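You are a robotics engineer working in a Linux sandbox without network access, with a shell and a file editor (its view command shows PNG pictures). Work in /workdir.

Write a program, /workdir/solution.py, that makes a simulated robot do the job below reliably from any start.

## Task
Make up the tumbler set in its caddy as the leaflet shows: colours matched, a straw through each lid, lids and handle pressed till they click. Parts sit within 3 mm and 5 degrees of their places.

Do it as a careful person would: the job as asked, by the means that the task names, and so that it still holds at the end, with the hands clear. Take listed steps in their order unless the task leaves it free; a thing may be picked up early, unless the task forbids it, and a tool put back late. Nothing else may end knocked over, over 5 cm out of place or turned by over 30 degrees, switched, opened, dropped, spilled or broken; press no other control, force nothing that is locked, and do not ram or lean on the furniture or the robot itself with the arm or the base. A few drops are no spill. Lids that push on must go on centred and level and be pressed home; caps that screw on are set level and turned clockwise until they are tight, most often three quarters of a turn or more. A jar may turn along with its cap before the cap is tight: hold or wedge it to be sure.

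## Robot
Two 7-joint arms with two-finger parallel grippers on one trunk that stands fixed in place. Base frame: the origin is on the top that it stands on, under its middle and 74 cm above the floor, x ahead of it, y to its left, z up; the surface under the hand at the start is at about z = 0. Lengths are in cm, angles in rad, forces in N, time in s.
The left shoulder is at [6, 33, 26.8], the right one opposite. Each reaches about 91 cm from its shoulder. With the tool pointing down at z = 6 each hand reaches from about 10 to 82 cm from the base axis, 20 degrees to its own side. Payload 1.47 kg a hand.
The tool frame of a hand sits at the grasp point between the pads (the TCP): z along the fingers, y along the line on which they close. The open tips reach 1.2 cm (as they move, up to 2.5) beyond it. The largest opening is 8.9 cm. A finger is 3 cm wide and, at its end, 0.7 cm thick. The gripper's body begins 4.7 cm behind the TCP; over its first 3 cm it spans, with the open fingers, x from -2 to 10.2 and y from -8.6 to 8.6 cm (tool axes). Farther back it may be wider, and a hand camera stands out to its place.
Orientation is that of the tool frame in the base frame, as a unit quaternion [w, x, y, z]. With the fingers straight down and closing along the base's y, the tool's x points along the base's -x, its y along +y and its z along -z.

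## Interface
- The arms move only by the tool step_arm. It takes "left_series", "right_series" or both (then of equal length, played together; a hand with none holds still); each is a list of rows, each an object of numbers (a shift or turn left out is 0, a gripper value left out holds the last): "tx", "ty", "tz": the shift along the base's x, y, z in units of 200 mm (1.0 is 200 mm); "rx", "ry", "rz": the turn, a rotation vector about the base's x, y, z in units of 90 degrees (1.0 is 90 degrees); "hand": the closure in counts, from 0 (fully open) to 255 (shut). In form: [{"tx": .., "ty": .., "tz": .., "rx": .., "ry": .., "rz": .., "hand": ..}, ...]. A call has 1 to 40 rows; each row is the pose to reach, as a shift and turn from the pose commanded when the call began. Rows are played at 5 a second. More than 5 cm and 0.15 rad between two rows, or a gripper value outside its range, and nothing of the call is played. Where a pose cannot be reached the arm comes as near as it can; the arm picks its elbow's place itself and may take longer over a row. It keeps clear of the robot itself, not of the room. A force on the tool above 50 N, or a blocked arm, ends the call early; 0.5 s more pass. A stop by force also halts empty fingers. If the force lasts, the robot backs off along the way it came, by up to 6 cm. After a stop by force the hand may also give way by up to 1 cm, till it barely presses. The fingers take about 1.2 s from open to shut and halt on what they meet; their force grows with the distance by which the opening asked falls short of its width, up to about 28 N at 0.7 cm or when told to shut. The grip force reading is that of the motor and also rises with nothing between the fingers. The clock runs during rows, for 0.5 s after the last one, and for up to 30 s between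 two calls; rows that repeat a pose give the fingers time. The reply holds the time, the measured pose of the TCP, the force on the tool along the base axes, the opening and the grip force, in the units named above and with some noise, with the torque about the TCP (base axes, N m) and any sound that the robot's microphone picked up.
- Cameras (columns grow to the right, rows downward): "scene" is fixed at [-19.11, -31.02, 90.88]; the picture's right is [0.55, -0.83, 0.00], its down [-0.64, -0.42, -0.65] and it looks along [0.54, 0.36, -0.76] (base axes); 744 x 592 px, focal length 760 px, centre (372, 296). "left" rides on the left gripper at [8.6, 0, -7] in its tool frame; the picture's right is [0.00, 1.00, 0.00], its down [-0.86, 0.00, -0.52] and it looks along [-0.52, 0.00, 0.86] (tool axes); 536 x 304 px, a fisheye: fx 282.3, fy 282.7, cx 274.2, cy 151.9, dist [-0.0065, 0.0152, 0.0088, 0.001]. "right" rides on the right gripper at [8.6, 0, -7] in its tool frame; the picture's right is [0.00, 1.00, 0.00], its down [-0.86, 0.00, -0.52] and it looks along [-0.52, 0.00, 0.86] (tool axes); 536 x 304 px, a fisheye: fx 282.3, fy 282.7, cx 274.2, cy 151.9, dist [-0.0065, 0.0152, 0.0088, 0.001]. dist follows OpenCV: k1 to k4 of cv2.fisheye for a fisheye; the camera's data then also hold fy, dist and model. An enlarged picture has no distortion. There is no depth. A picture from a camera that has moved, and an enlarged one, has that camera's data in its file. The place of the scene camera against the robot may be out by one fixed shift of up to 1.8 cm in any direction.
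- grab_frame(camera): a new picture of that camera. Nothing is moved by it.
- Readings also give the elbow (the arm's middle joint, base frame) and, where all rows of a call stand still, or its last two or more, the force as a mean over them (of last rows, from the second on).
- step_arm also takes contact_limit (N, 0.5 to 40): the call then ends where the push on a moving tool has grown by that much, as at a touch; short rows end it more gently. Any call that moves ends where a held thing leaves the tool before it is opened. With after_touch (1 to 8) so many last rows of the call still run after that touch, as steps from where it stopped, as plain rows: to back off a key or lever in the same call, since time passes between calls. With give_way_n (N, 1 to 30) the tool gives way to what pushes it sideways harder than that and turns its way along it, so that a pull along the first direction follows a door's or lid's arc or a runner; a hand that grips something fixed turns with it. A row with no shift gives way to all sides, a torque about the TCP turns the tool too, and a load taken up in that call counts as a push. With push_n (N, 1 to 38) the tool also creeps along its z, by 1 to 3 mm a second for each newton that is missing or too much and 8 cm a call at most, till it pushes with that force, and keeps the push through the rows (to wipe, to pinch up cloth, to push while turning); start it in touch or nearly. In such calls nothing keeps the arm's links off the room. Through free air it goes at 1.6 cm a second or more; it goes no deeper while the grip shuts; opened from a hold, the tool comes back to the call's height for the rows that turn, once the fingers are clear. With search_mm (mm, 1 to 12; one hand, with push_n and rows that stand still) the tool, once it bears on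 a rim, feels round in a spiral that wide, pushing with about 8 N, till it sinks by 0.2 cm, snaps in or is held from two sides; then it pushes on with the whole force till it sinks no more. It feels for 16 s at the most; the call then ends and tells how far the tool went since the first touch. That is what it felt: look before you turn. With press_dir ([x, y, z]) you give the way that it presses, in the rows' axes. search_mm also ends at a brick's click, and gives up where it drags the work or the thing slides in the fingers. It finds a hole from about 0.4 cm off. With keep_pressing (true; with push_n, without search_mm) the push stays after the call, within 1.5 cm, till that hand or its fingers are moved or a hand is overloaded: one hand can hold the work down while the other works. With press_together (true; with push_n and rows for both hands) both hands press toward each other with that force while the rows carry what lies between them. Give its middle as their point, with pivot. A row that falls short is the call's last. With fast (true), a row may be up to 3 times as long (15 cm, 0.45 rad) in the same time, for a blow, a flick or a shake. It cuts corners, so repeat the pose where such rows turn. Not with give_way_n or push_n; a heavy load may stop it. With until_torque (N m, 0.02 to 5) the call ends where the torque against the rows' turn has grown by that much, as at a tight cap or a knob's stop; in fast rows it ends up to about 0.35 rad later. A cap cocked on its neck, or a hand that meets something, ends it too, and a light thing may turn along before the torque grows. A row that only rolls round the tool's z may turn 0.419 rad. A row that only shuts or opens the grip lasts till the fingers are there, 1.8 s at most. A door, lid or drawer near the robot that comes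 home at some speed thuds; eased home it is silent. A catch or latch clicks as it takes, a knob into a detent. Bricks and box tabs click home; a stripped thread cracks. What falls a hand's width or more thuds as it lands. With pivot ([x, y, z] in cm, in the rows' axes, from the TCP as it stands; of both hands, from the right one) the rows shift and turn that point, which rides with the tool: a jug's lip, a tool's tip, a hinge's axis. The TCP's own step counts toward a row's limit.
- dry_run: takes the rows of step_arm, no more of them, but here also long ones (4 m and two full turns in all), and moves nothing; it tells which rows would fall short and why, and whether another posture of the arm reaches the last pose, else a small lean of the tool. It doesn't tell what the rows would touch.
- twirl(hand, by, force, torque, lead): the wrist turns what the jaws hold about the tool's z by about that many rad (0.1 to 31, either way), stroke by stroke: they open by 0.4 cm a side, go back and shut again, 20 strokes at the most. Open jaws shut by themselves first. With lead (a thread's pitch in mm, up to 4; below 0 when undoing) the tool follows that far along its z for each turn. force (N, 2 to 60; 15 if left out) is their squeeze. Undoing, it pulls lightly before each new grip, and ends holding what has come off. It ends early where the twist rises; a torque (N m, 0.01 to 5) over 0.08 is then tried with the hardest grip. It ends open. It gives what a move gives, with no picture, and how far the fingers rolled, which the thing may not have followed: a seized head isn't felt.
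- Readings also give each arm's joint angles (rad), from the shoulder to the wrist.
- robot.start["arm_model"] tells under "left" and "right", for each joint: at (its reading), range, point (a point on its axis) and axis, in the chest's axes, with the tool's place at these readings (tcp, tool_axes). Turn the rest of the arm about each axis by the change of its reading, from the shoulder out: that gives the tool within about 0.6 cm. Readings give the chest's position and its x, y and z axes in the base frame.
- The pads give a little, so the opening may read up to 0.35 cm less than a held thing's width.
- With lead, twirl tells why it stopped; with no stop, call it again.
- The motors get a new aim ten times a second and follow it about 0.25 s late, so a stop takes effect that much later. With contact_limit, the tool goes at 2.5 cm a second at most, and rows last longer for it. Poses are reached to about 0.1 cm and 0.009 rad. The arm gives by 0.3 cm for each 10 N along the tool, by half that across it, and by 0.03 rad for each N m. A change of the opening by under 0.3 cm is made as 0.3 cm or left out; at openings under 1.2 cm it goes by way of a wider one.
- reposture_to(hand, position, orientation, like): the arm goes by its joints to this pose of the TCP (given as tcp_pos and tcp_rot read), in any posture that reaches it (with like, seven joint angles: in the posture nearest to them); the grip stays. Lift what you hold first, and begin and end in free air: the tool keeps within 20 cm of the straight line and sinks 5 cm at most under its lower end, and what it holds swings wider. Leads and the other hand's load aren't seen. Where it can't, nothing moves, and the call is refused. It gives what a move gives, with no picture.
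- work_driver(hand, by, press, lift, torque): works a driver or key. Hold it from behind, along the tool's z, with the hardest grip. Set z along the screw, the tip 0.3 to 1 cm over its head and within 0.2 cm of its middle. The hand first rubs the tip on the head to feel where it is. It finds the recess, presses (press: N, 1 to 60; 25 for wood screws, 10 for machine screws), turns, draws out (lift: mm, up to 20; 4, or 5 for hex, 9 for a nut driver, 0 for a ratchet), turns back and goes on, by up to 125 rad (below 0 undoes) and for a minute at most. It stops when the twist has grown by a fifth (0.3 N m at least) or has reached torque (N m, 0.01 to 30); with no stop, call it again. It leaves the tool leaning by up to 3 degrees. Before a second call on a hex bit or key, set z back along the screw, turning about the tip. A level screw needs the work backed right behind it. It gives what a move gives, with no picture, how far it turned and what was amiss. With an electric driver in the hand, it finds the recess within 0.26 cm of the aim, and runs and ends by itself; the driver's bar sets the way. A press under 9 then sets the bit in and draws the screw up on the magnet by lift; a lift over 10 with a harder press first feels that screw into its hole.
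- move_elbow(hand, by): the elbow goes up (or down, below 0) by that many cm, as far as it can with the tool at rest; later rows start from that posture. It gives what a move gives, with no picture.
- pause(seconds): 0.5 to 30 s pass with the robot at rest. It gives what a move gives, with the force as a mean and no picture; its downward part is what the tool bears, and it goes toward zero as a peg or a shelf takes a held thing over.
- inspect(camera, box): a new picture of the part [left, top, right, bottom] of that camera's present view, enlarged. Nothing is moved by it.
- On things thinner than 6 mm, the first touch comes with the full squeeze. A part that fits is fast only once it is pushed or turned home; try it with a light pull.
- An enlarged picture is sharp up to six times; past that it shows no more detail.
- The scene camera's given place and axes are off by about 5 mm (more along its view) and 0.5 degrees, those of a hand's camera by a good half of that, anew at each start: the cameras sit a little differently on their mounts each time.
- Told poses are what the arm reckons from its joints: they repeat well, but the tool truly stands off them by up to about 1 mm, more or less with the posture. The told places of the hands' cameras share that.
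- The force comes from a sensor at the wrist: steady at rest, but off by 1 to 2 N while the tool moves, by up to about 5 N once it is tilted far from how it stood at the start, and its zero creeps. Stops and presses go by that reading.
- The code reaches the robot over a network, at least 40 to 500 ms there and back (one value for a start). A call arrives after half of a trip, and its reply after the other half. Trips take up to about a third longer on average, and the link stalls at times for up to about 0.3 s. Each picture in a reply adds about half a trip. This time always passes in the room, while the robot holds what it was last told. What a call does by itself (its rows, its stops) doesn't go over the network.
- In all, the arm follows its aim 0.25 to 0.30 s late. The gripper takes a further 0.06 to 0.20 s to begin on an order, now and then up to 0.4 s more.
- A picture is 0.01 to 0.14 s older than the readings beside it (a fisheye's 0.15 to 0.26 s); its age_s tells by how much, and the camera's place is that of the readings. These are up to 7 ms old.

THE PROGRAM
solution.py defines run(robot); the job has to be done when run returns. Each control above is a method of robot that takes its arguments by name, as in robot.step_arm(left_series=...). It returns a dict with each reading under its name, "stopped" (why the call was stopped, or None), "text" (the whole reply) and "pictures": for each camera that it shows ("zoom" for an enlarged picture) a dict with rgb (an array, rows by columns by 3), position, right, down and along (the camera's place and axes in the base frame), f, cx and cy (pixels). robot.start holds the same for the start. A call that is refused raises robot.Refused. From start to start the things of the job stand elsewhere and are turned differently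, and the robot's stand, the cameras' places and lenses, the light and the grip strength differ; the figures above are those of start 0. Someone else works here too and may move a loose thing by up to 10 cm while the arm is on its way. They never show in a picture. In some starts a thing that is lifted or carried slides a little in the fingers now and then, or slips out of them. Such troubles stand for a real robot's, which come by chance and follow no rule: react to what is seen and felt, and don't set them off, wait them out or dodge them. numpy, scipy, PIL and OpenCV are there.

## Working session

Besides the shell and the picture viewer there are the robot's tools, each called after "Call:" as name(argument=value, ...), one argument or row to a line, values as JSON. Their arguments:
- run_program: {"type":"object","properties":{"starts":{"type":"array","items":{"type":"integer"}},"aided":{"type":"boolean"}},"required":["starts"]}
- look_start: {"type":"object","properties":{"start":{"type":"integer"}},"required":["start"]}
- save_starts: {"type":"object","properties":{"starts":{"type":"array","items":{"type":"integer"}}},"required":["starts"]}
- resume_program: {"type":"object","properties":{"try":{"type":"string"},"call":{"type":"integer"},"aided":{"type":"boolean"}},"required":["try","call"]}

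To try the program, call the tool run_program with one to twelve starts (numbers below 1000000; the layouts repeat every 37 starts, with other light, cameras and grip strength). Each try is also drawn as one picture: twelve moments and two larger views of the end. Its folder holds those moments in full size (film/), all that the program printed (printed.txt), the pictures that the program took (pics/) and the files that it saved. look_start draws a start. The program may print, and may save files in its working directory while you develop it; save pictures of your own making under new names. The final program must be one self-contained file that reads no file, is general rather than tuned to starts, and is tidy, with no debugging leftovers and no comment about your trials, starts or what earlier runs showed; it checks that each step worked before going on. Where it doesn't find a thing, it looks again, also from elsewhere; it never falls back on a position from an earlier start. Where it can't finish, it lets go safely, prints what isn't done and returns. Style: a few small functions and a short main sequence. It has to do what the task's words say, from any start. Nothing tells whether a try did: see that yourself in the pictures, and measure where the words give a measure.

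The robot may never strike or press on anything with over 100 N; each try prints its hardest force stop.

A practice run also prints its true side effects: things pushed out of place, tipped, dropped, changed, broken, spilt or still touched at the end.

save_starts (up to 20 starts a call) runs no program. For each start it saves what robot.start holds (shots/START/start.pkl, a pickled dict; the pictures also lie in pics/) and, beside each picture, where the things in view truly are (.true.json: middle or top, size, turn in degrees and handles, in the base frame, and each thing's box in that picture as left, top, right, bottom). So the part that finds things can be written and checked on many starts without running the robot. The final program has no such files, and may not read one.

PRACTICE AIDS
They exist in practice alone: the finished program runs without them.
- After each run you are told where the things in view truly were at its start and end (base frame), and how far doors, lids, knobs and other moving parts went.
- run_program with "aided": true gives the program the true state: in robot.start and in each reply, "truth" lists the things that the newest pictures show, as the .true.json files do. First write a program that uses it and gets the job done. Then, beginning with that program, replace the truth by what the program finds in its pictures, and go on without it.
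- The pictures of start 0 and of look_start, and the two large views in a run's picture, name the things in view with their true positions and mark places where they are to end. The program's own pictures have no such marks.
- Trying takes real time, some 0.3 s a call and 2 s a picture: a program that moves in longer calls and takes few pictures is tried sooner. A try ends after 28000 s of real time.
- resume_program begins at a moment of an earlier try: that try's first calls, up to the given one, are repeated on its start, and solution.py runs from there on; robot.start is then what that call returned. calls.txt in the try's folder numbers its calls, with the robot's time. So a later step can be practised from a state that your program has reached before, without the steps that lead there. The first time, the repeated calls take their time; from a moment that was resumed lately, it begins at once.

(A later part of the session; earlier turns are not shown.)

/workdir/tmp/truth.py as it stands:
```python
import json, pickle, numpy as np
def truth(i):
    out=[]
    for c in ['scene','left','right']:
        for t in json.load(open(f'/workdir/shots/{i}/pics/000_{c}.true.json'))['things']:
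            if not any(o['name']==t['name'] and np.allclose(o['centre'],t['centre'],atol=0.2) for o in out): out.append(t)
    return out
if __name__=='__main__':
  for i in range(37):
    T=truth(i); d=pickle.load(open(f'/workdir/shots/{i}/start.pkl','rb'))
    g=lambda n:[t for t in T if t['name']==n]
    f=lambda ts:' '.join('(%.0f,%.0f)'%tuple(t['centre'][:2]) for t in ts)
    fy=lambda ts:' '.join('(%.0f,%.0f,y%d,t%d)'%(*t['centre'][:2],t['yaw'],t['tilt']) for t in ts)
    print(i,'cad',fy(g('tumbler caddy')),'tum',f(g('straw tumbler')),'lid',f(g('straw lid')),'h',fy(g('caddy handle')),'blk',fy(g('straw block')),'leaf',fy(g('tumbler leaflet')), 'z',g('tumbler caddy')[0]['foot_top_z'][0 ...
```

```bash
cd /workdir; cat tmp/fit1.py; cat tmp/show.py; ls runs/009_start1 runs/009_start1/pics; cat runs/009_start1/pics/*left*.json | head -60
```

```text
import pickle, cv2, numpy as np
from scipy.spatial.transform import Rotation as Rot
from scipy.optimize import least_squares
from scipy.ndimage import map_coordinates, gaussian_filter1d
np.set_printoptions(precision=3,suppress=True,linewidth=150)
T,data=pickle.load(open('runs/005_start13/data.pkl','rb'))
def cam(p,x):
    A=np.array([p['right'],p['down'],p['along']]).T
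    return p['position']+A@x[:3], A@Rot.from_rotvec(x[3:]).as_matrix()
def proj(p,x,P):
    o,A=cam(p,x); v=(P-o)@A; return v[...,:2]/v[...,2:]*p['f']+[p['cx'],p['cy']]
def hit(p,x,uv,z):
    o,A=cam(p,x); d=np.c_[(uv-[p['cx'],p['cy']])/p['f'],np.ones(len(uv))]@A.T
    return o+d*((z-o[2])/d[:,2:])
def edges(p,x,c,r,z,sign,side,reach,feat):
    a=np.linspace(0,2*np.pi,90,endpoint=False); n=np.c_[np.cos(a),np.sin(a),0*a]; c=np.r_[c[:2],z]
    o=cam(p,x)[0]; k=((c+r*n-o)*n).sum(1)/np.linalg.norm(c-o)
    n=n[k*side>0.03] if side else n
    s=np.linspace(-reach,reach,41)
    uv=proj(p,x,c+n[:,None]*(r+s)[None,:,None])
    im=feat(p['rgb'].astype(float))
    v=map_coordinates(im,[uv[...,1]-.5,uv[...,0]-.5],order=1,mode='nearest')
    g=sign*gaussian_filter1d(v,1.2,axis=1,order=1); i=g[:,2:-2].argmax(1)+2; j=np.arange(len(i))
    d=0.5*(g[j,i-1]-g[j,i+1])/(g[j,i-1]-2*g[j,i]+g[j,i+1]-1e-9)
    uv=proj(p,x,c+n*(r+s[i]+np.clip(d,-1,1)*(s[1]-s[0]))[:,None])
    return uv[(uv>3).all(1)&(uv<533).all(1)]
lum=lambda im:im.mean(2); chroma=lambda im:im.max(2)-im.min(2); white=lambda im:im.min(2)
g=lambda n:[np.array(t['centre']) for t in T if t['name']==n]
P=dict(x=np.zeros(6),xr=np.zeros(6),cad=np.r_[g('tumbler caddy')[0][:2],np.radians(-3)],Rc=np.array([6.]),
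  t0=g('straw tumbler')[0][:2],t1=g('straw tumbler')[1][:2],lid=g('straw lid')[0][:2],st=g('steel straw')[1][:2],
  ro_top=np.array([2.7,3.]),ro_bot=np.array([2.7,.6]),ri_top=np.array([2.25,2.8]),ri_bot=np.array([2.25,.6]),plate=np.array([9.6,.5]),sock_i=np.array([.83,3.7]),sock_o=np.array([1.4,4.]),
  rim_i=np.array([2.2,12.5]),rim_o=np.array([2.5,12.4]),grom=np.array([.9,2.2]),lid_o=np.array([2.92,1.2]),lid_b=np.array([2.92,0.]),bore=np.array([.33,18.1]))
def feats(P):
    F=[];nt=0
    for name,side,_,_,p in data:
        if name=='caddy':
            for k in range(3):
                c=lambda P,k=k:P['cad'][:2]+P['Rc']*np.array([np.cos(P['cad'][2]+np.pi/2+k*2*np.pi/3),np.sin(P['cad'][2]+np.pi/2+k*2*np.pi/3)])
                F+=[(p,'x',c,'ro_top',-1,1,chroma),(p,'x',c,'ro_bot',-1,-1,chroma),(p,'x',c,'ri_top',1,-1,chroma),(p,'x',c,'ri_bot',1,1,chroma)]
            c=lambda P:P['cad'][:2]
            F+=[(p,'x',c,'plate',1,1,lum),(p,'x',c,'sock_i',1,-1,lum),(p,'x',c,'sock_o',-1,1,lum)]
        if name=='tumbler':
            c=lambda P,k='t%d'%(nt//3):P[k]; nt+=1
            F+=[(p,'x',c,'rim_i',1,0,lum),(p,'x',c,'rim_o',-1,1,chroma)]
        if name=='lid':
            c=lambda P:P['lid']
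            F+=[(p,'x',c,'grom',-1,1,white),(p,'x',c,'lid_o',-1,1,chroma),(p,'x',c,'lid_b',-1,-1,chroma)]
    return F
free=[k for k in P if k not in('xr','st','bore')]
def unpack(v):
    Q=dict(P);i=0
    for k in free: Q[k]=v[i:i+len(P[k])]; i+=len(P[k])
    return Q
for reach in (.6,.35,.2,.15):
    F=feats(P); E=[edges(p,P[x],c(P),*P[d],sg,sd,reach,ft) for p,x,c,d,sg,sd,ft in F]
    def res(v,split=False):
        Q=unpack(v)
        r=[np.linalg.norm(hit(p,Q[x],uv,Q[d][1])[:,:2]-c(Q),axis=1)-Q[d][0] for (p,x,c,d,*_),uv in zip(F,E)]
        return r if split else np.r_[np.concatenate(r),5*(Q['rim_i'][1]-12.5),5*(Q['grom'][1]-2.2),(Q['sock_o'][1]-4)*1]
    s=least_squares(res,np.concatenate([P[k] for k in free]),loss='cauchy',f_scale=reach/6); P=unpack(s.x)
for k in free: 
    r=[a for a,f in zip(res(s.x,True),F) if f[3]==k]
    print(k,P[k], np.median(abs(np.concatenate(r))).round(3) if r else '')
print(P['x'][3:]*57.3, g('tumbler caddy'),g('straw tumbler'),g('straw lid')[0])
def rect(p,x,c,z,half,n=600):
    u=np.linspace(-half,half,n); G=np.stack([*np.meshgrid(c[0]+u,c[1]-u),np.full((n,n),z)],-1)
    uv=(proj(p,x,G)-.5).astype(np.float32); im=cv2.remap(p['rgb'][...,::-1],uv[...,0],uv[...,1],cv2.INTER_CUBIC).copy()
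    return im
d=lambda n,i:[a[4] for a in data if a[0]==n][i]
ims=[rect(d('lid',1),P['x'],P['lid'],2.2,1.5),rect(d('handle',1),P['xr'],g('caddy handle')[0],.8,12),rect(d('block',1),P['xr'],g('straw block')[0],4.5,12)]
cv2.imwrite('tmp/v.png',np.hstack(ims))
import sys, pickle, cv2, numpy as np
data=pickle.load(open(sys.argv[1],'rb'))
ims=[]
for d in data:
    im=d[4]['rgb'][...,::-1].copy()
    if im.shape[0]!=304:
        im=cv2.resize(im,(304,304),interpolation=cv2.INTER_AREA); im=np.hstack([im,np.zeros((304,232,3),np.uint8)])
    cv2.putText(im,d[0],(5,15),0,.5,(0,255,255),1); ims.append(im)
while len(ims)%3: ims.append(ims[0]*0)
cv2.imwrite('tmp/v.png',np.vstack([np.hstack(ims[i:i+3]) for i in range(0,len(ims),3)]))
runs/009_start1:
calls.txt
film
film.png
pics
printed.txt
solution.py

runs/009_start1/pics:
000_left.json
000_left.png
000_right.json
000_right.png
000_scene.json
000_scene.png
008_left.json
008_left.png
010_left.json
010_left.png
013_left.json
013_left.png
015_left.json
015_left.png
021_right.json
021_right.png
023_right.json
023_right.png
026_right.json
026_right.png
028_right.json
028_right.png
031_scene.json
031_scene.png
{"position": [28.66, 11.72, 39.71], "right": [0.002, 1.0, 0.0001], "down": [0.855, -0.0018, 0.5186], "along": [0.5186, -0.001, -0.855], "f": 282.3, "cx": 274.2, "cy": 151.9, "fy": 282.7, "dist": [-0.0065, 0.0152, 0.0088, 0.001], "model": "fisheye", "age_s": 0.235}{"position": [10.3, 12.01, 48.89], "right": [0.0019, 1.0, -0.0002], "down": [0.8552, -0.0014, 0.5183], "along": [0.5183, -0.0011, -0.8552], "f": 282.3, "cx": 274.2, "cy": 151.9, "fy": 282.7, "dist": [-0.0065, 0.0152, 0.0088, 0.001], "model": "fisheye", "age_s": 0.246}{"position": [19.0, -10.72, 48.85], "right": [-1.0, 0.0006, -0.001], "down": [-0.0001, 0.8559, 0.5172], "along":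 [0.0012, 0.5172, -0.8559], "f": 282.3, "cx": 274.2, "cy": 151.9, "fy": 282.7, "dist": [-0.0065, 0.0152, 0.0088, 0.001], "model": "fisheye", "age_s": 0.249}{"position": [48.54, 21.97, 48.87], "right": [-0.0043, -1.0, 0.001], "down": [-0.8552, 0.0042, 0.5183], "along": [-0.5183, 0.0014, -0.8552], "f": 282.3, "cx": 274.2, "cy": 151.9, "fy": 282.7, "dist": [-0.0065, 0.0152, 0.0088, 0.001], "model": "fisheye", "age_s": 0.242}{"position": [31.97, 58.56, 48.92], "right": [1.0, -0.0029, -0.0008], "down": [-0.0021, -0.8562, 0.5165], "along": [-0.0021, -0.5165, -0.8562], "f": 282.3, "cx": 274.2, "cy": 151.9, "fy": 282.7, "dist": [-0.0065, 0.0152, 0.0088, 0.001], "model": "fisheye", "age_s": 0.235}
```

View /workdir/start0/pics/000_scene.png

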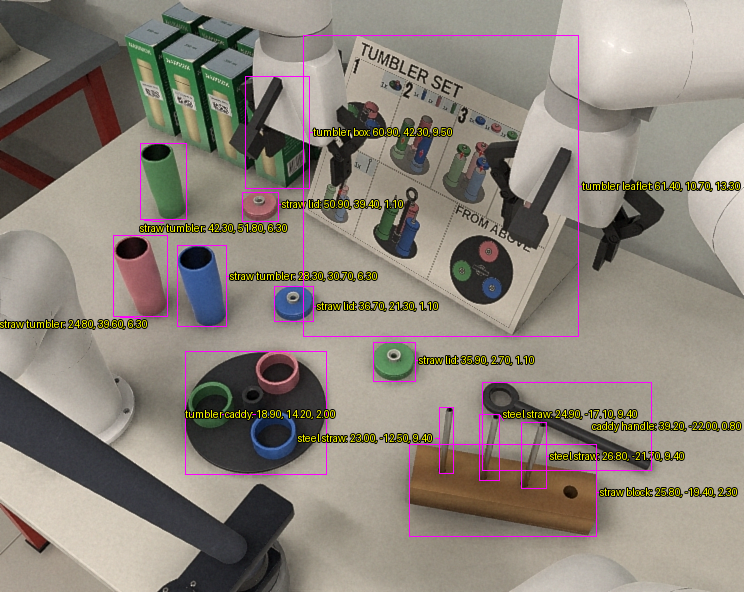

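```bash
cd /workdir; cat > tmp/sheet.py <<'E'
import sys,glob,cv2,numpy as np
fs=sorted(f for f in glob.glob(sys.argv[1]+'/pics/*.png') if 'scene' not in f and not f.split('/')[-1].startswith('000'))
ims=[cv2.imread(f) for f in fs]
while len(ims)%3: ims.append(ims[0]*0)
cv2.imwrite('tmp/v.png',np.vstack([np.hstack(ims[i:i+3]) for i in range(0,len(ims),3)]))
E
python tmp/sheet.py runs/009_start20; python tmp/truth.py
```

```text
0 cad (19,14,y-85,t0) tum (42,52) (25,40) (28,31) lid (36,3) (51,39) (37,21) h (39,-22,y-176,t90) blk (26,-19,y-67,t0) leaf (61,11,y-96,t0) z 0.0
1 cad (34,8,y-99,t0) tum (33,28) (42,49) (42,28) lid (42,-9) (21,36) (15,18) h (34,-26,y149,t72) blk (27,-19,y-85,t0) leaf (60,11,y-85,t0) z 0.0
2 cad (18,3,y87,t0) tum (25,28) (35,32) (10,23) lid (24,-33) (21,39) (46,6) h (38,-36,y-27,t90) blk (34,-26,y-95,t0) leaf (62,-11,y-89,t0) z 0.0
3 cad (35,3,y79,t0) tum (21,19) (12,8) (45,22) lid (41,-23) (12,-5) (28,-17) h (21,-16,y129,t90) blk (29,-40,y-119,t0) leaf (63,-10,y-88,t0) z 0.0
4 cad (35,-8,y-100,t0) tum (31,16) (50,9) (22,28) lid (16,-17) (42,22) (17,4) h (40,-34,y-20,t90) blk (21,-37,y-128,t0) leaf (62,-24,y-83,t0) z 0.0
5 cad (30,11,y76,t0) tum (27,40) (7,-17) (34,31) lid (17,-42) (6,18) (13,7) h (23,-15,y-39,t90) blk (35,-19,y-96,t0) leaf (57,-9,y-86,t0) z 0.0
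6 cad (36,18,y-119,t0) tum (13,25) (33,51) (35,60) lid (19,-5) (16,11) (16,38) h (43,-18,y-16,t90) blk (34,-10,y-90,t0) leaf (63,9,y-88,t0) z 0.0
7 cad (38,4,y-89,t0) tum (37,45) (21,39) (39,21) lid (25,-19) (50,31) (20,10) h (16,-7,y-132,t90) blk (42,-23,y-100,t0) leaf (62,-4,y-97,t0) z 0.0
8 cad (32,10,y-90,t0) tum (43,26) (31,26) (26,37) lid (15,-13) (13,22) (16,9) h (28,-10,y1,t90) blk (39,-18,y-73,t0) leaf (63,8,y-85,t0) z 0.0
9 cad (34,4,y-91,t0) tum (39,41) (46,28) (9,8) lid (11,-5) (30,28) (26,43) h (37,-26,y177,t90) blk (24,-29,y-72,t0) leaf (58,-6,y-86,t0) z 0.0
10 cad (34,1,y-87,t0) tum (37,23) (47,39) (46,19) lid (23,-27) (12,12) (3,21) h (10,-12,y89,t90) blk (38,-27,y-68,t0) leaf (65,2,y-90,t0) z 0.0
11 cad (35,13,y85,t0) tum (15,28) (32,33) (42,40) lid (12,-15) (22,40) (15,-4) h (36,-31,y118,t90) blk (40,-14,y-119,t0) leaf (63,4,y-87,t0) z 0.0
12 cad (30,3,y175,t0) tum (43,39) (20,38) (14,15) lid (19,-24) (3,14) (26,21) h (42,-23,y-166,t90) blk (34,-26,y-90,t0) leaf (62,1,y-93,t0) z 0.0
13 cad (33,11,y-3,t0) tum (44,27) (44,36) (33,46) lid (44,-11) (26,30) (13,18) h (14,-7,y-13,t90) blk (33,-20,y-87,t0) leaf (63,2,y-89,t0) z 0.0
14 cad (20,5,y88,t0) tum (35,14) (33,36) (40,53) lid (43,-9) (22,37) (22,26) h (43,-29,y114,t90) blk (26,-19,y-87,t0) leaf (61,9,y-87,t0) z 0.0
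15 cad (37,16,y-82,t0) tum (23,37) (10,15) (27,51) lid (18,7) (19,27) (32,34) h (34,3,y-58,t90) blk (40,-16,y-115,t0) leaf (62,4,y-88,t0) z 0.0
16 cad (27,14,y-94,t0) tum (29,55) (16,47) (23,30) lid (15,-3) (7,21) (32,39) h (44,-25,y-44,t90) blk (28,-14,y-94,t0) leaf (53,12,y-80,t0) z 0.0
17 cad (27,6,y-85,t0) tum (32,31) (24,25) (35,42) lid (8,-14) (20,35) (4,12) h (35,-24,y8,t90) blk (25,-18,y-71,t0) leaf (54,-4,y-82,t0) z 0.0
18 cad (34,-1,y-84,t0) tum (12,2) (35,27) (25,15) lid (21,-24) (11,19) (41,18) h (31,-30,y-3,t90) blk (43,-28,y-69,t0) leaf (63,1,y-91,t0) z 0.0
19 cad (33,1,y-84,t0) tum (33,33) (12,12) (48,29) lid (24,-36) (19,32) (32,18) h (44,-22,y-176,t90) blk (34,-26,y-90,t0) leaf (60,-8,y-84,t0) z 0.0
20 cad (35,7,y-93,t0) tum (18,23) (48,22) (36,38) lid (19,-14) (28,52) (27,42) h (42,-8,y-168,t89) blk (31,-20,y-84,t0) leaf (63,4,y-93,t0) z 0.0
21 cad (35,20,y98,t0) tum (29,45) (19,40) (49,55) lid (26,-7) (42,39) (13,8) h (33,3,y-97,t90) blk (42,-19,y-77,t0) leaf (63,8,y-91,t0) z 0.0
22 cad (38,17,y-95,t0) tum (37,35) (23,23) (45,40) lid (43,-10) (20,40) (44,52) h (19,-14,y26,t90) blk (34,-16,y-90,t0) leaf (62,14,y-85,t0) z 0.0
23 cad (25,-1,y-91,t0) tum (30,21) (21,26) (43,17) lid (3,-15) (10,4) (17,39) h (37,-32,y11,t90) blk (23,-31,y-107,t0) leaf (59,-1,y-89,t0) z 0.0
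24 cad (29,2,y117,t0) tum (46,30) (47,19) (43,44) lid (18,-17) (37,34) (19,22) h (25,-34,y-33,t90) blk (37,-25,y-91,t0) leaf (62,8,y-89,t0) z 0.0
25 cad (32,4,y175,t0) tum (29,31) (26,21) (40,19) lid (32,-37) (16,22) (16,8) h (13,-12,y-159,t90) blk (45,-20,y-91,t0) leaf (62,-6,y-94,t0) z 0.0
26 cad (34,3,y-83,t0) tum (20,33) (38,27) (38,38) lid (41,-25) (17,7) (13,22) h (14,-13,y158,t90) blk (34,-20,y-90,t0) leaf (60,-6,y-82,t0) z 0.0
27 cad (34,13,y-81,t0) tum (52,47) (43,39) (15,43) lid (17,-7) (15,21) (21,34) h (30,-26,y-175,t90) blk (39,-14,y-105,t0) leaf (64,14,y-87,t0) z 0.0
28 cad (38,14,y5,t0) tum (17,41) (28,56) (33,38) lid (10,-18) (14,23) (43,34) h (38,-4,y54,t90) blk (33,-17,y-78,t0) leaf (62,7,y-90,t0) z 0.0
29 cad (38,-1,y166,t0) tum (30,29) (45,31) (35,41) lid (18,-17) (20,32) (14,-3) h (43,-29,y15,t90) blk (32,-26,y-85,t0) leaf (61,0,y-90,t0) z 0.0
30 cad (32,10,y-149,t0) tum (19,38) (47,32) (36,40) lid (43,-8) (32,51) (35,29) h (16,-14,y-112,t90) blk (34,-16,y-87,t0) leaf (63,12,y-87,t0) z 0.0
31 cad (30,6,y-83,t0) tum (44,26) (31,26) (27,40) lid (47,-20) (45,38) (18,43) h (45,-1,y-15,t90) blk (30,-19,y-78,t0) leaf (64,4,y-88,t0) z 0.0
32 cad (33,22,y-92,t0) tum (39,47) (48,50) (32,39) lid (12,-4) (17,28) (14,41) h (46,-17,y-51,t90) blk (37,-3,y-95,t0) leaf (57,20,y-91,t0) z 0.0
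33 cad (20,7,y-77,t0) tum (20,32) (52,29) (45,11) lid (18,-12) (28,36) (35,24) h (44,-14,y168,t90) blk (32,-20,y-94,t0) leaf (62,-0,y-92,t0) z 0.0
34 cad (32,-7,y-69,t0) tum (48,20) lid (43,-25) (47,32) (20,10) h (26,-25,y118,t90) blk (35,-35,y-89,t0) leaf (64,-9,y-91,t0) z 0.0
35 cad (26,-1,y113,t0) tum (40,25) (17,22) (35,35) lid (20,-27) (29,21) (16,38) h (36,-13,y63,t92) blk (33,-27,y-117,t0) leaf (61,-2,y-88,t0) z 0.0
36 cad (28,12,y-28,t0) tum (23,34) (10,1) (38,42) lid (40,-9) (44,32) (29,52) h (34,-37,y77,t90) blk (25,-20,y-63,t0) leaf (58,4,y-86,t0) z 0.0
```

View /workdir/tmp/v.png

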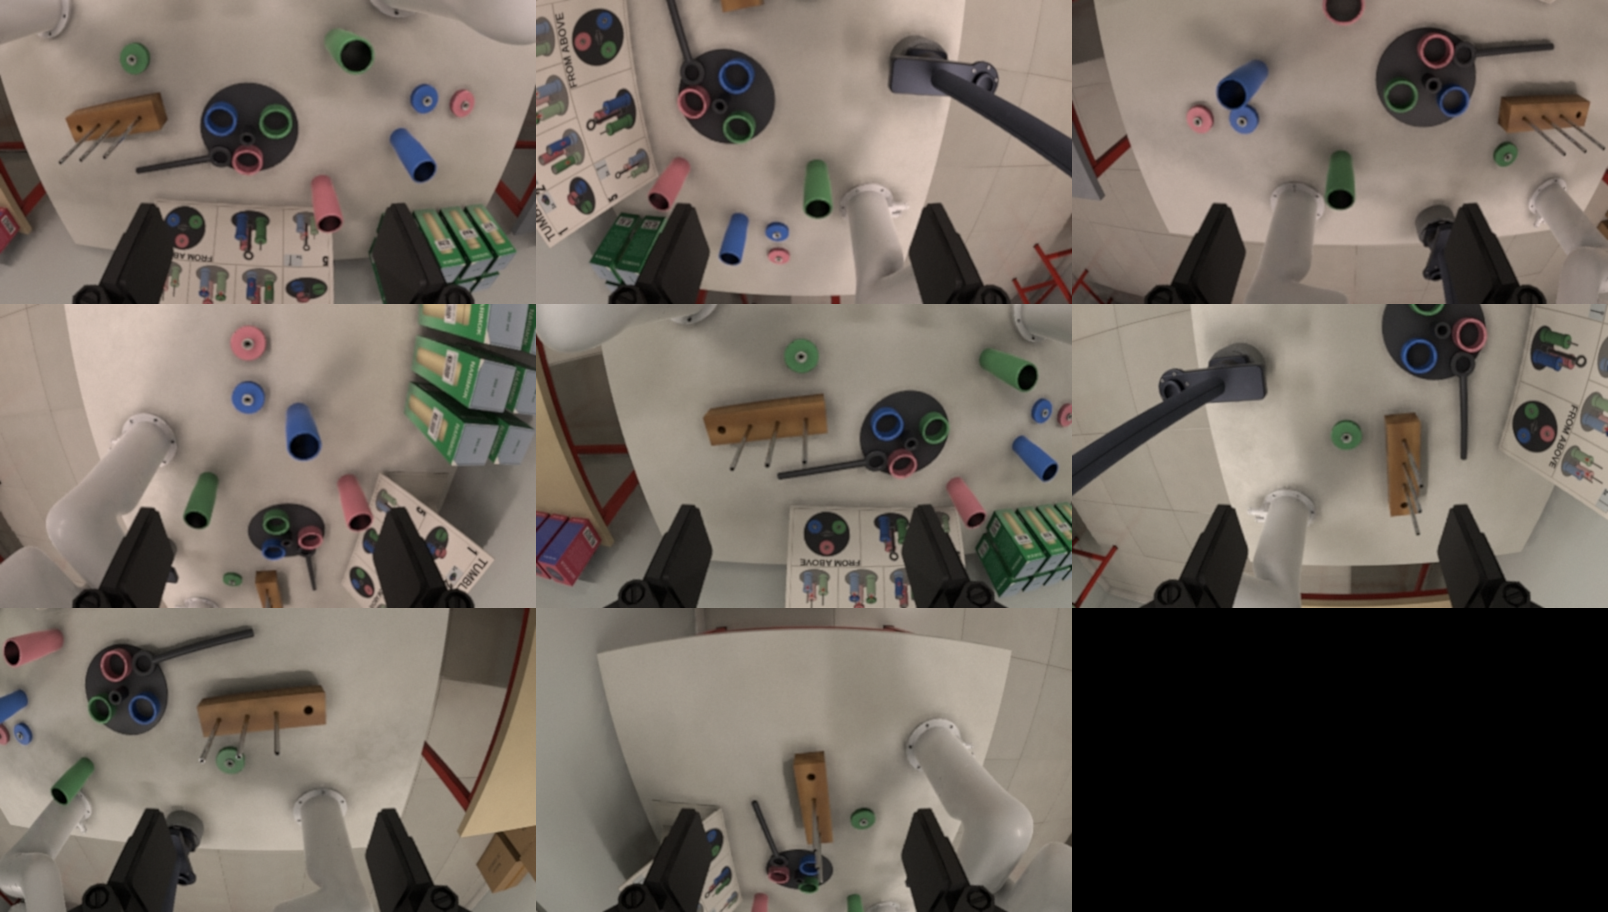

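```bash
cd /workdir; python - <<'E'
import pickle,cv2,numpy as np
T,data=pickle.load(open('runs/005_start13/data.pkl','rb'))
ims=[]
for d in data:
    im=cv2.resize(d[4]['rgb'][...,::-1],(300,300),interpolation=cv2.INTER_AREA).copy(); cv2.putText(im,d[0],(5,15),0,.5,(0,255,255),1); ims.append(im)
while len(ims)%6: ims.append(ims[0]*0)
cv2.imwrite('tmp/a.png',np.vstack([np.hstack(ims[i:i+6]) for i in range(0,len(ims),6)]))
E
python tmp/show.py runs/008_start13/data.pkl
```

```text
(no output)
```

View /workdir/tmp/a.png

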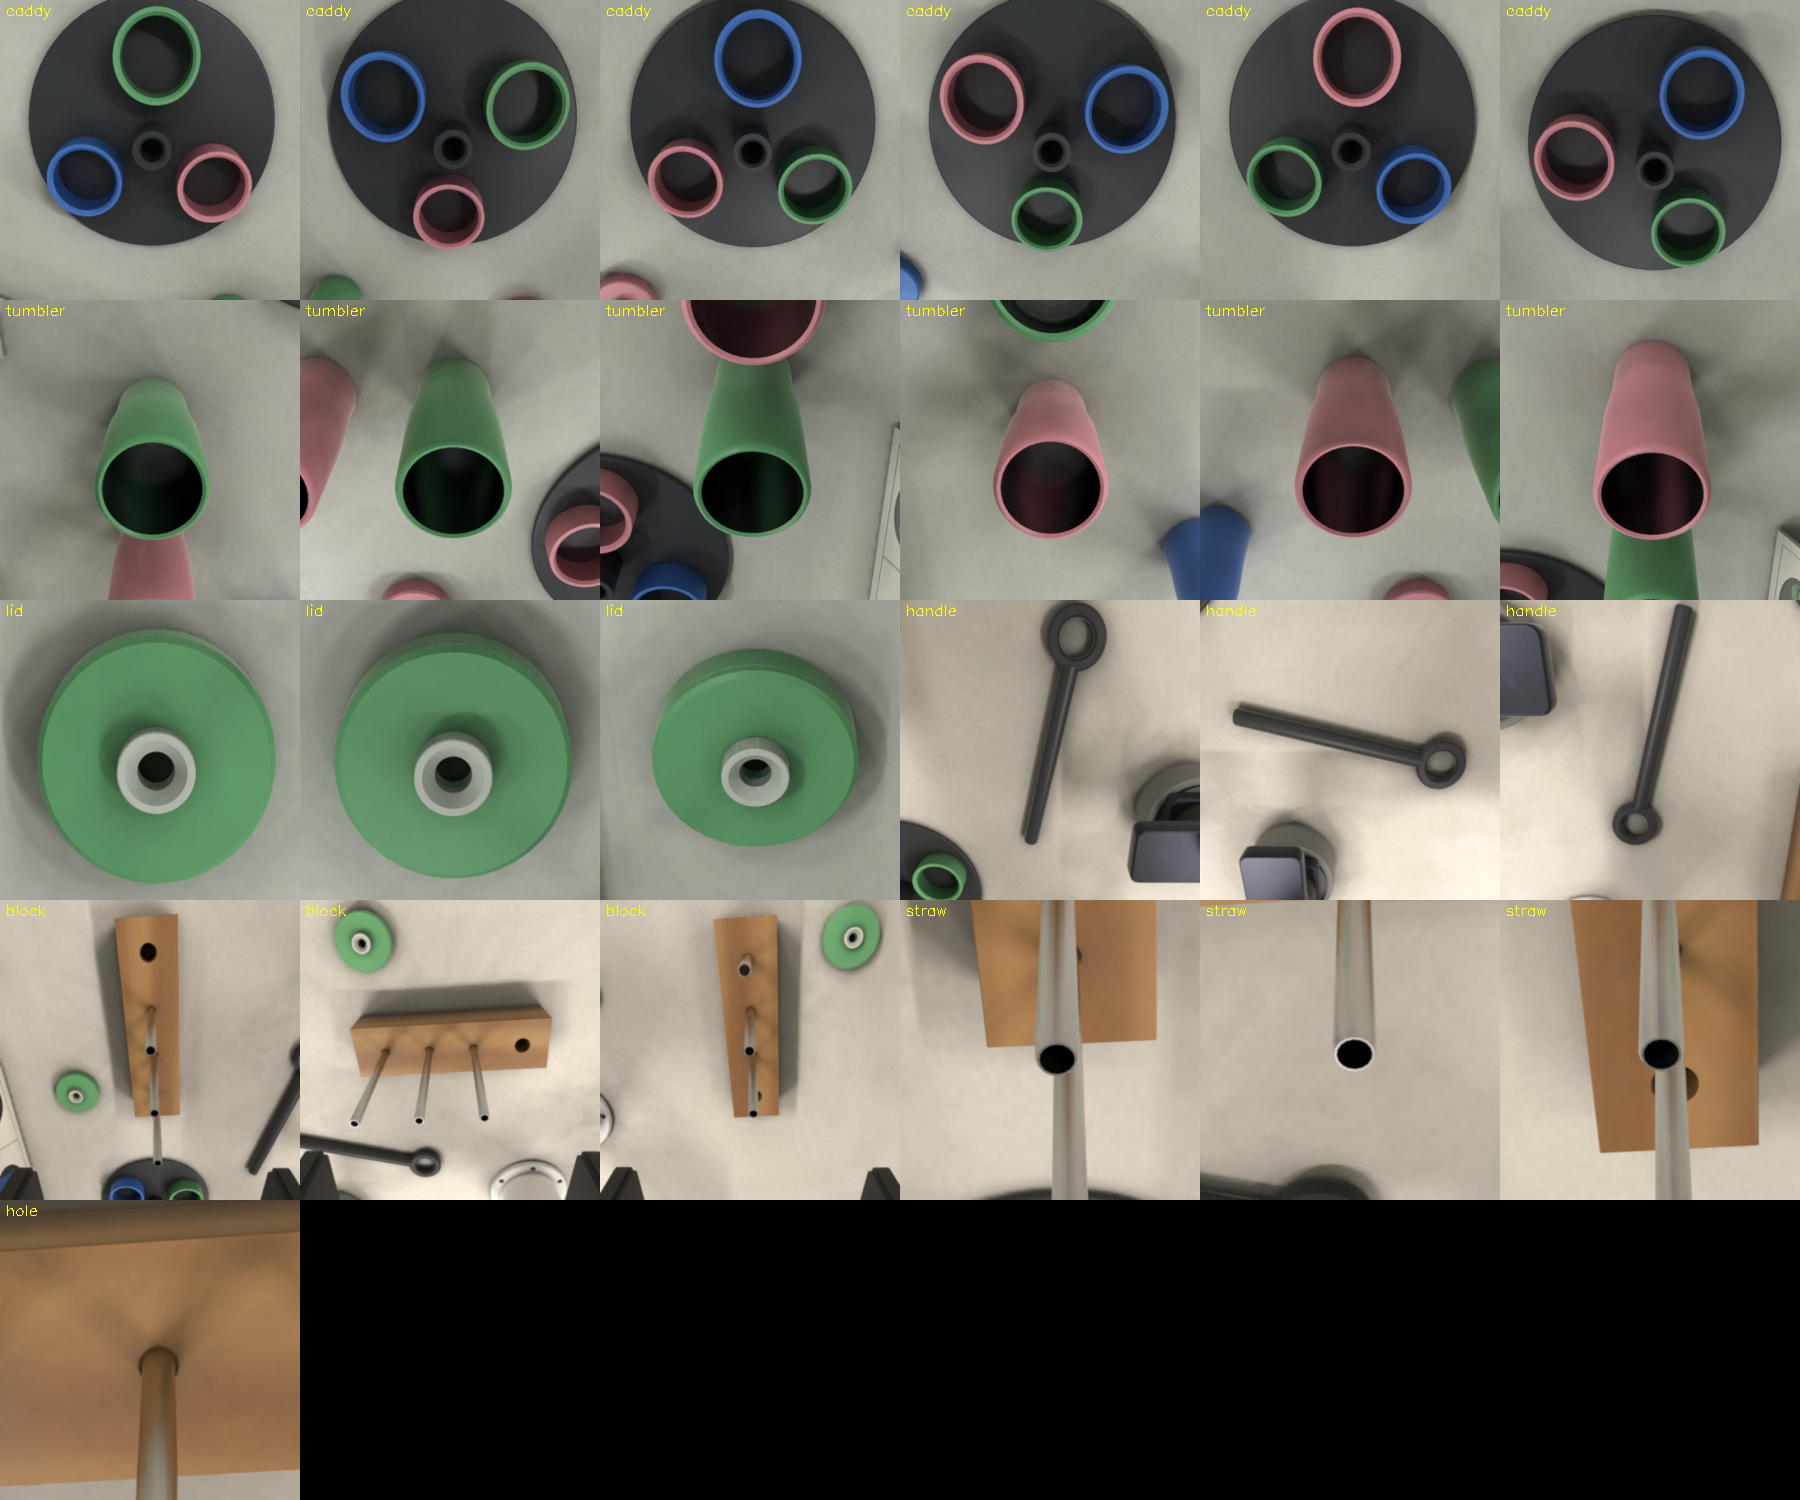

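View /workdir/tmp/v.png

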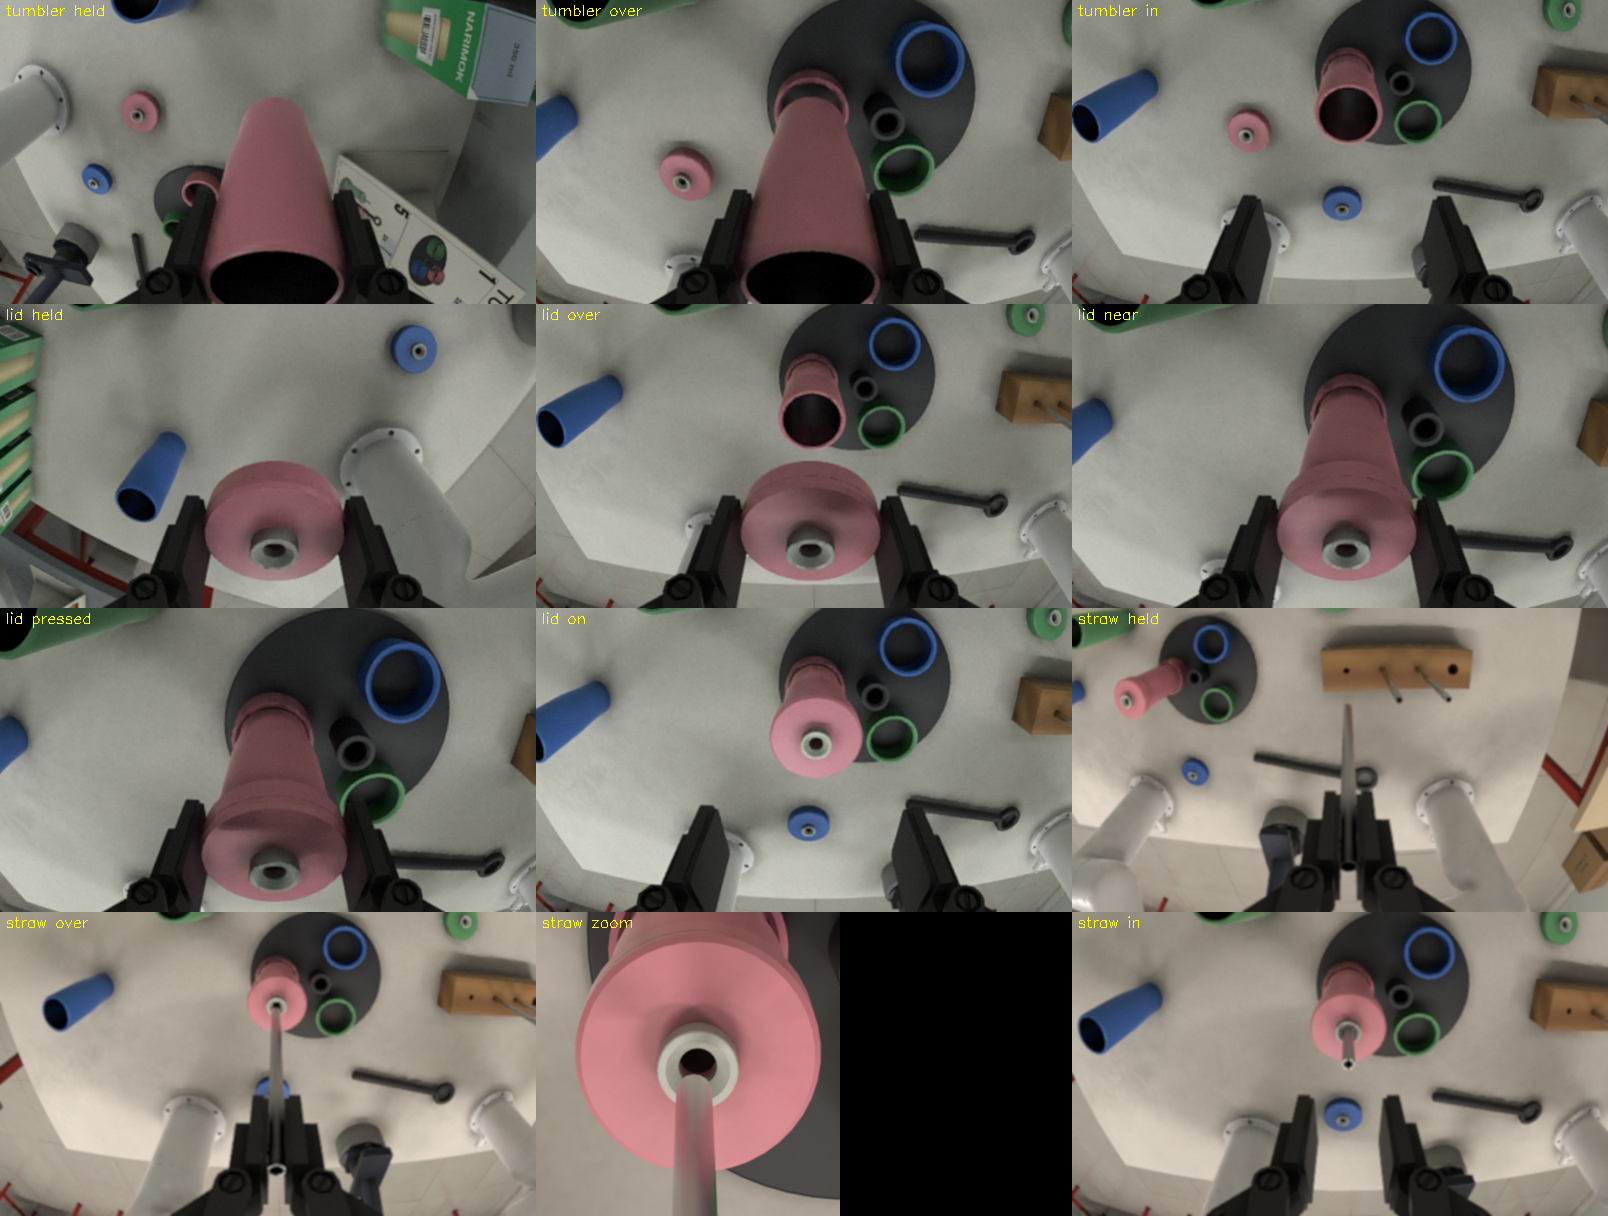

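```bash
cd /workdir; python - <<'E'
import cv2,numpy as np
ims=[]
for i in range(37):
    im=cv2.resize(cv2.imread(f'shots/{i}/pics/000_{"left" if i%2 else "right"}.png'),(300,170),interpolation=cv2.INTER_AREA); cv2.putText(im,str(i),(5,15),0,.5,(0,255,255),1); ims.append(im)
while len(ims)%6: ims.append(ims[0]*0)
cv2.imwrite('tmp/a.png',np.vstack([np.hstack(ims[i:i+6]) for i in range(0,len(ims),6)]))
E
```

```text
(no output)
```

View /workdir/tmp/a.png

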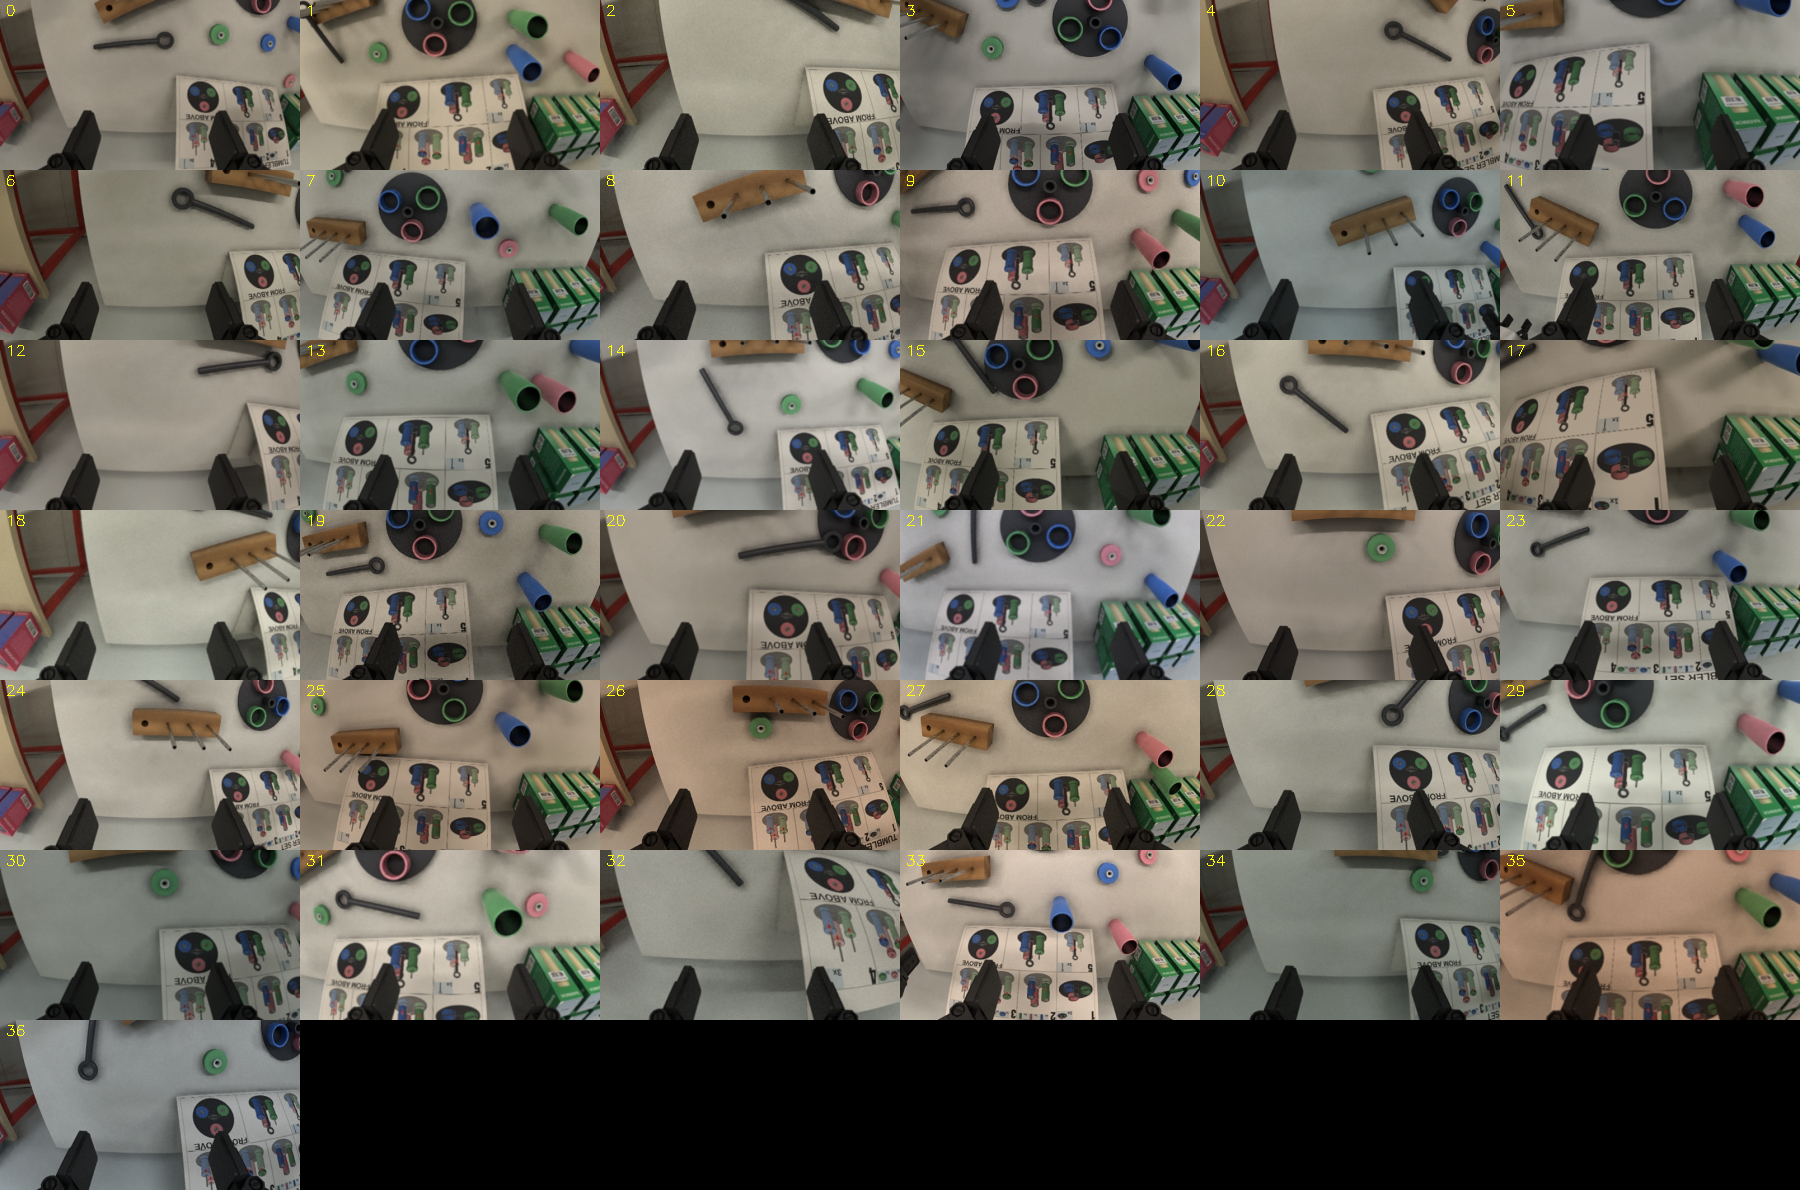

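```bash
cd /workdir; cat > tmp/load.py <<'E'
import glob,json,cv2,numpy as np
def pics(run,skip0=True):
    out=[]
    for f in sorted(glob.glob(run+'/pics/*.png')):
        n=f.split('/')[-1]
        if 'scene' in n or (skip0 and n.startswith('000')): continue
        p=json.load(open(f[:-4]+'.json')); p['rgb']=cv2.imread(f)[...,::-1].copy(); p['name']=n; out.append(p)
    return out
E
python - <<'E'
import sys; sys.path.insert(0,'tmp')
from load import *
import matplotlib; matplotlib.use('Agg')
E
python - <<'E'
import sys; sys.path.insert(0,'tmp')
from load import *
img=np.zeros((800,1600,3),np.uint8)+40
for run in glob.glob('runs/009*'):
    for p in pics(run):
        im=p['rgb'].astype(float); px=im.reshape(-1,3); l=px.sum(1); w=np.median(px[l>np.median(l)],0)
        n=(im[:190]/w).reshape(-1,3)[::3]; n=n[n.max(1)>0.2]
        s=n.sum(1); a=(n[:,0]-n[:,1])/s; b=(n[:,1]-n[:,2])/s
        img[np.clip(400-b*1000,0,799).astype(int),np.clip(400+a*1000,0,799).astype(int)]=np.clip(n[:,::-1]*200,0,255)
        img[np.clip(799-n.max(1)*600,0,799).astype(int),800+np.clip(np.hypot(a,b)*1500,0,799).astype(int)]=np.clip(n[:,::-1]*200,0,255)
    print(run,w)
for k in range(0,800,100): img[k,:800:4]=255; img[::4,k]=255
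cv2.imwrite('tmp/a.png',img)
E
```

```text
runs/009_start23 [166. 158. 141.]
runs/009_start32 [150. 149. 139.]
runs/009_start27 [154. 164. 152.]
runs/009_start7 [155. 147. 132.]
runs/009_start1 [189. 178. 155.]
runs/009_start34 [147. 152. 142.]
runs/009_start2 [167. 163. 146.]
runs/009_start20 [153. 144. 132.]Traceback (most recent call last):
  File "<stdin>", line 3, in <module>
ModuleNotFoundError: No module named 'matplotlib'
```

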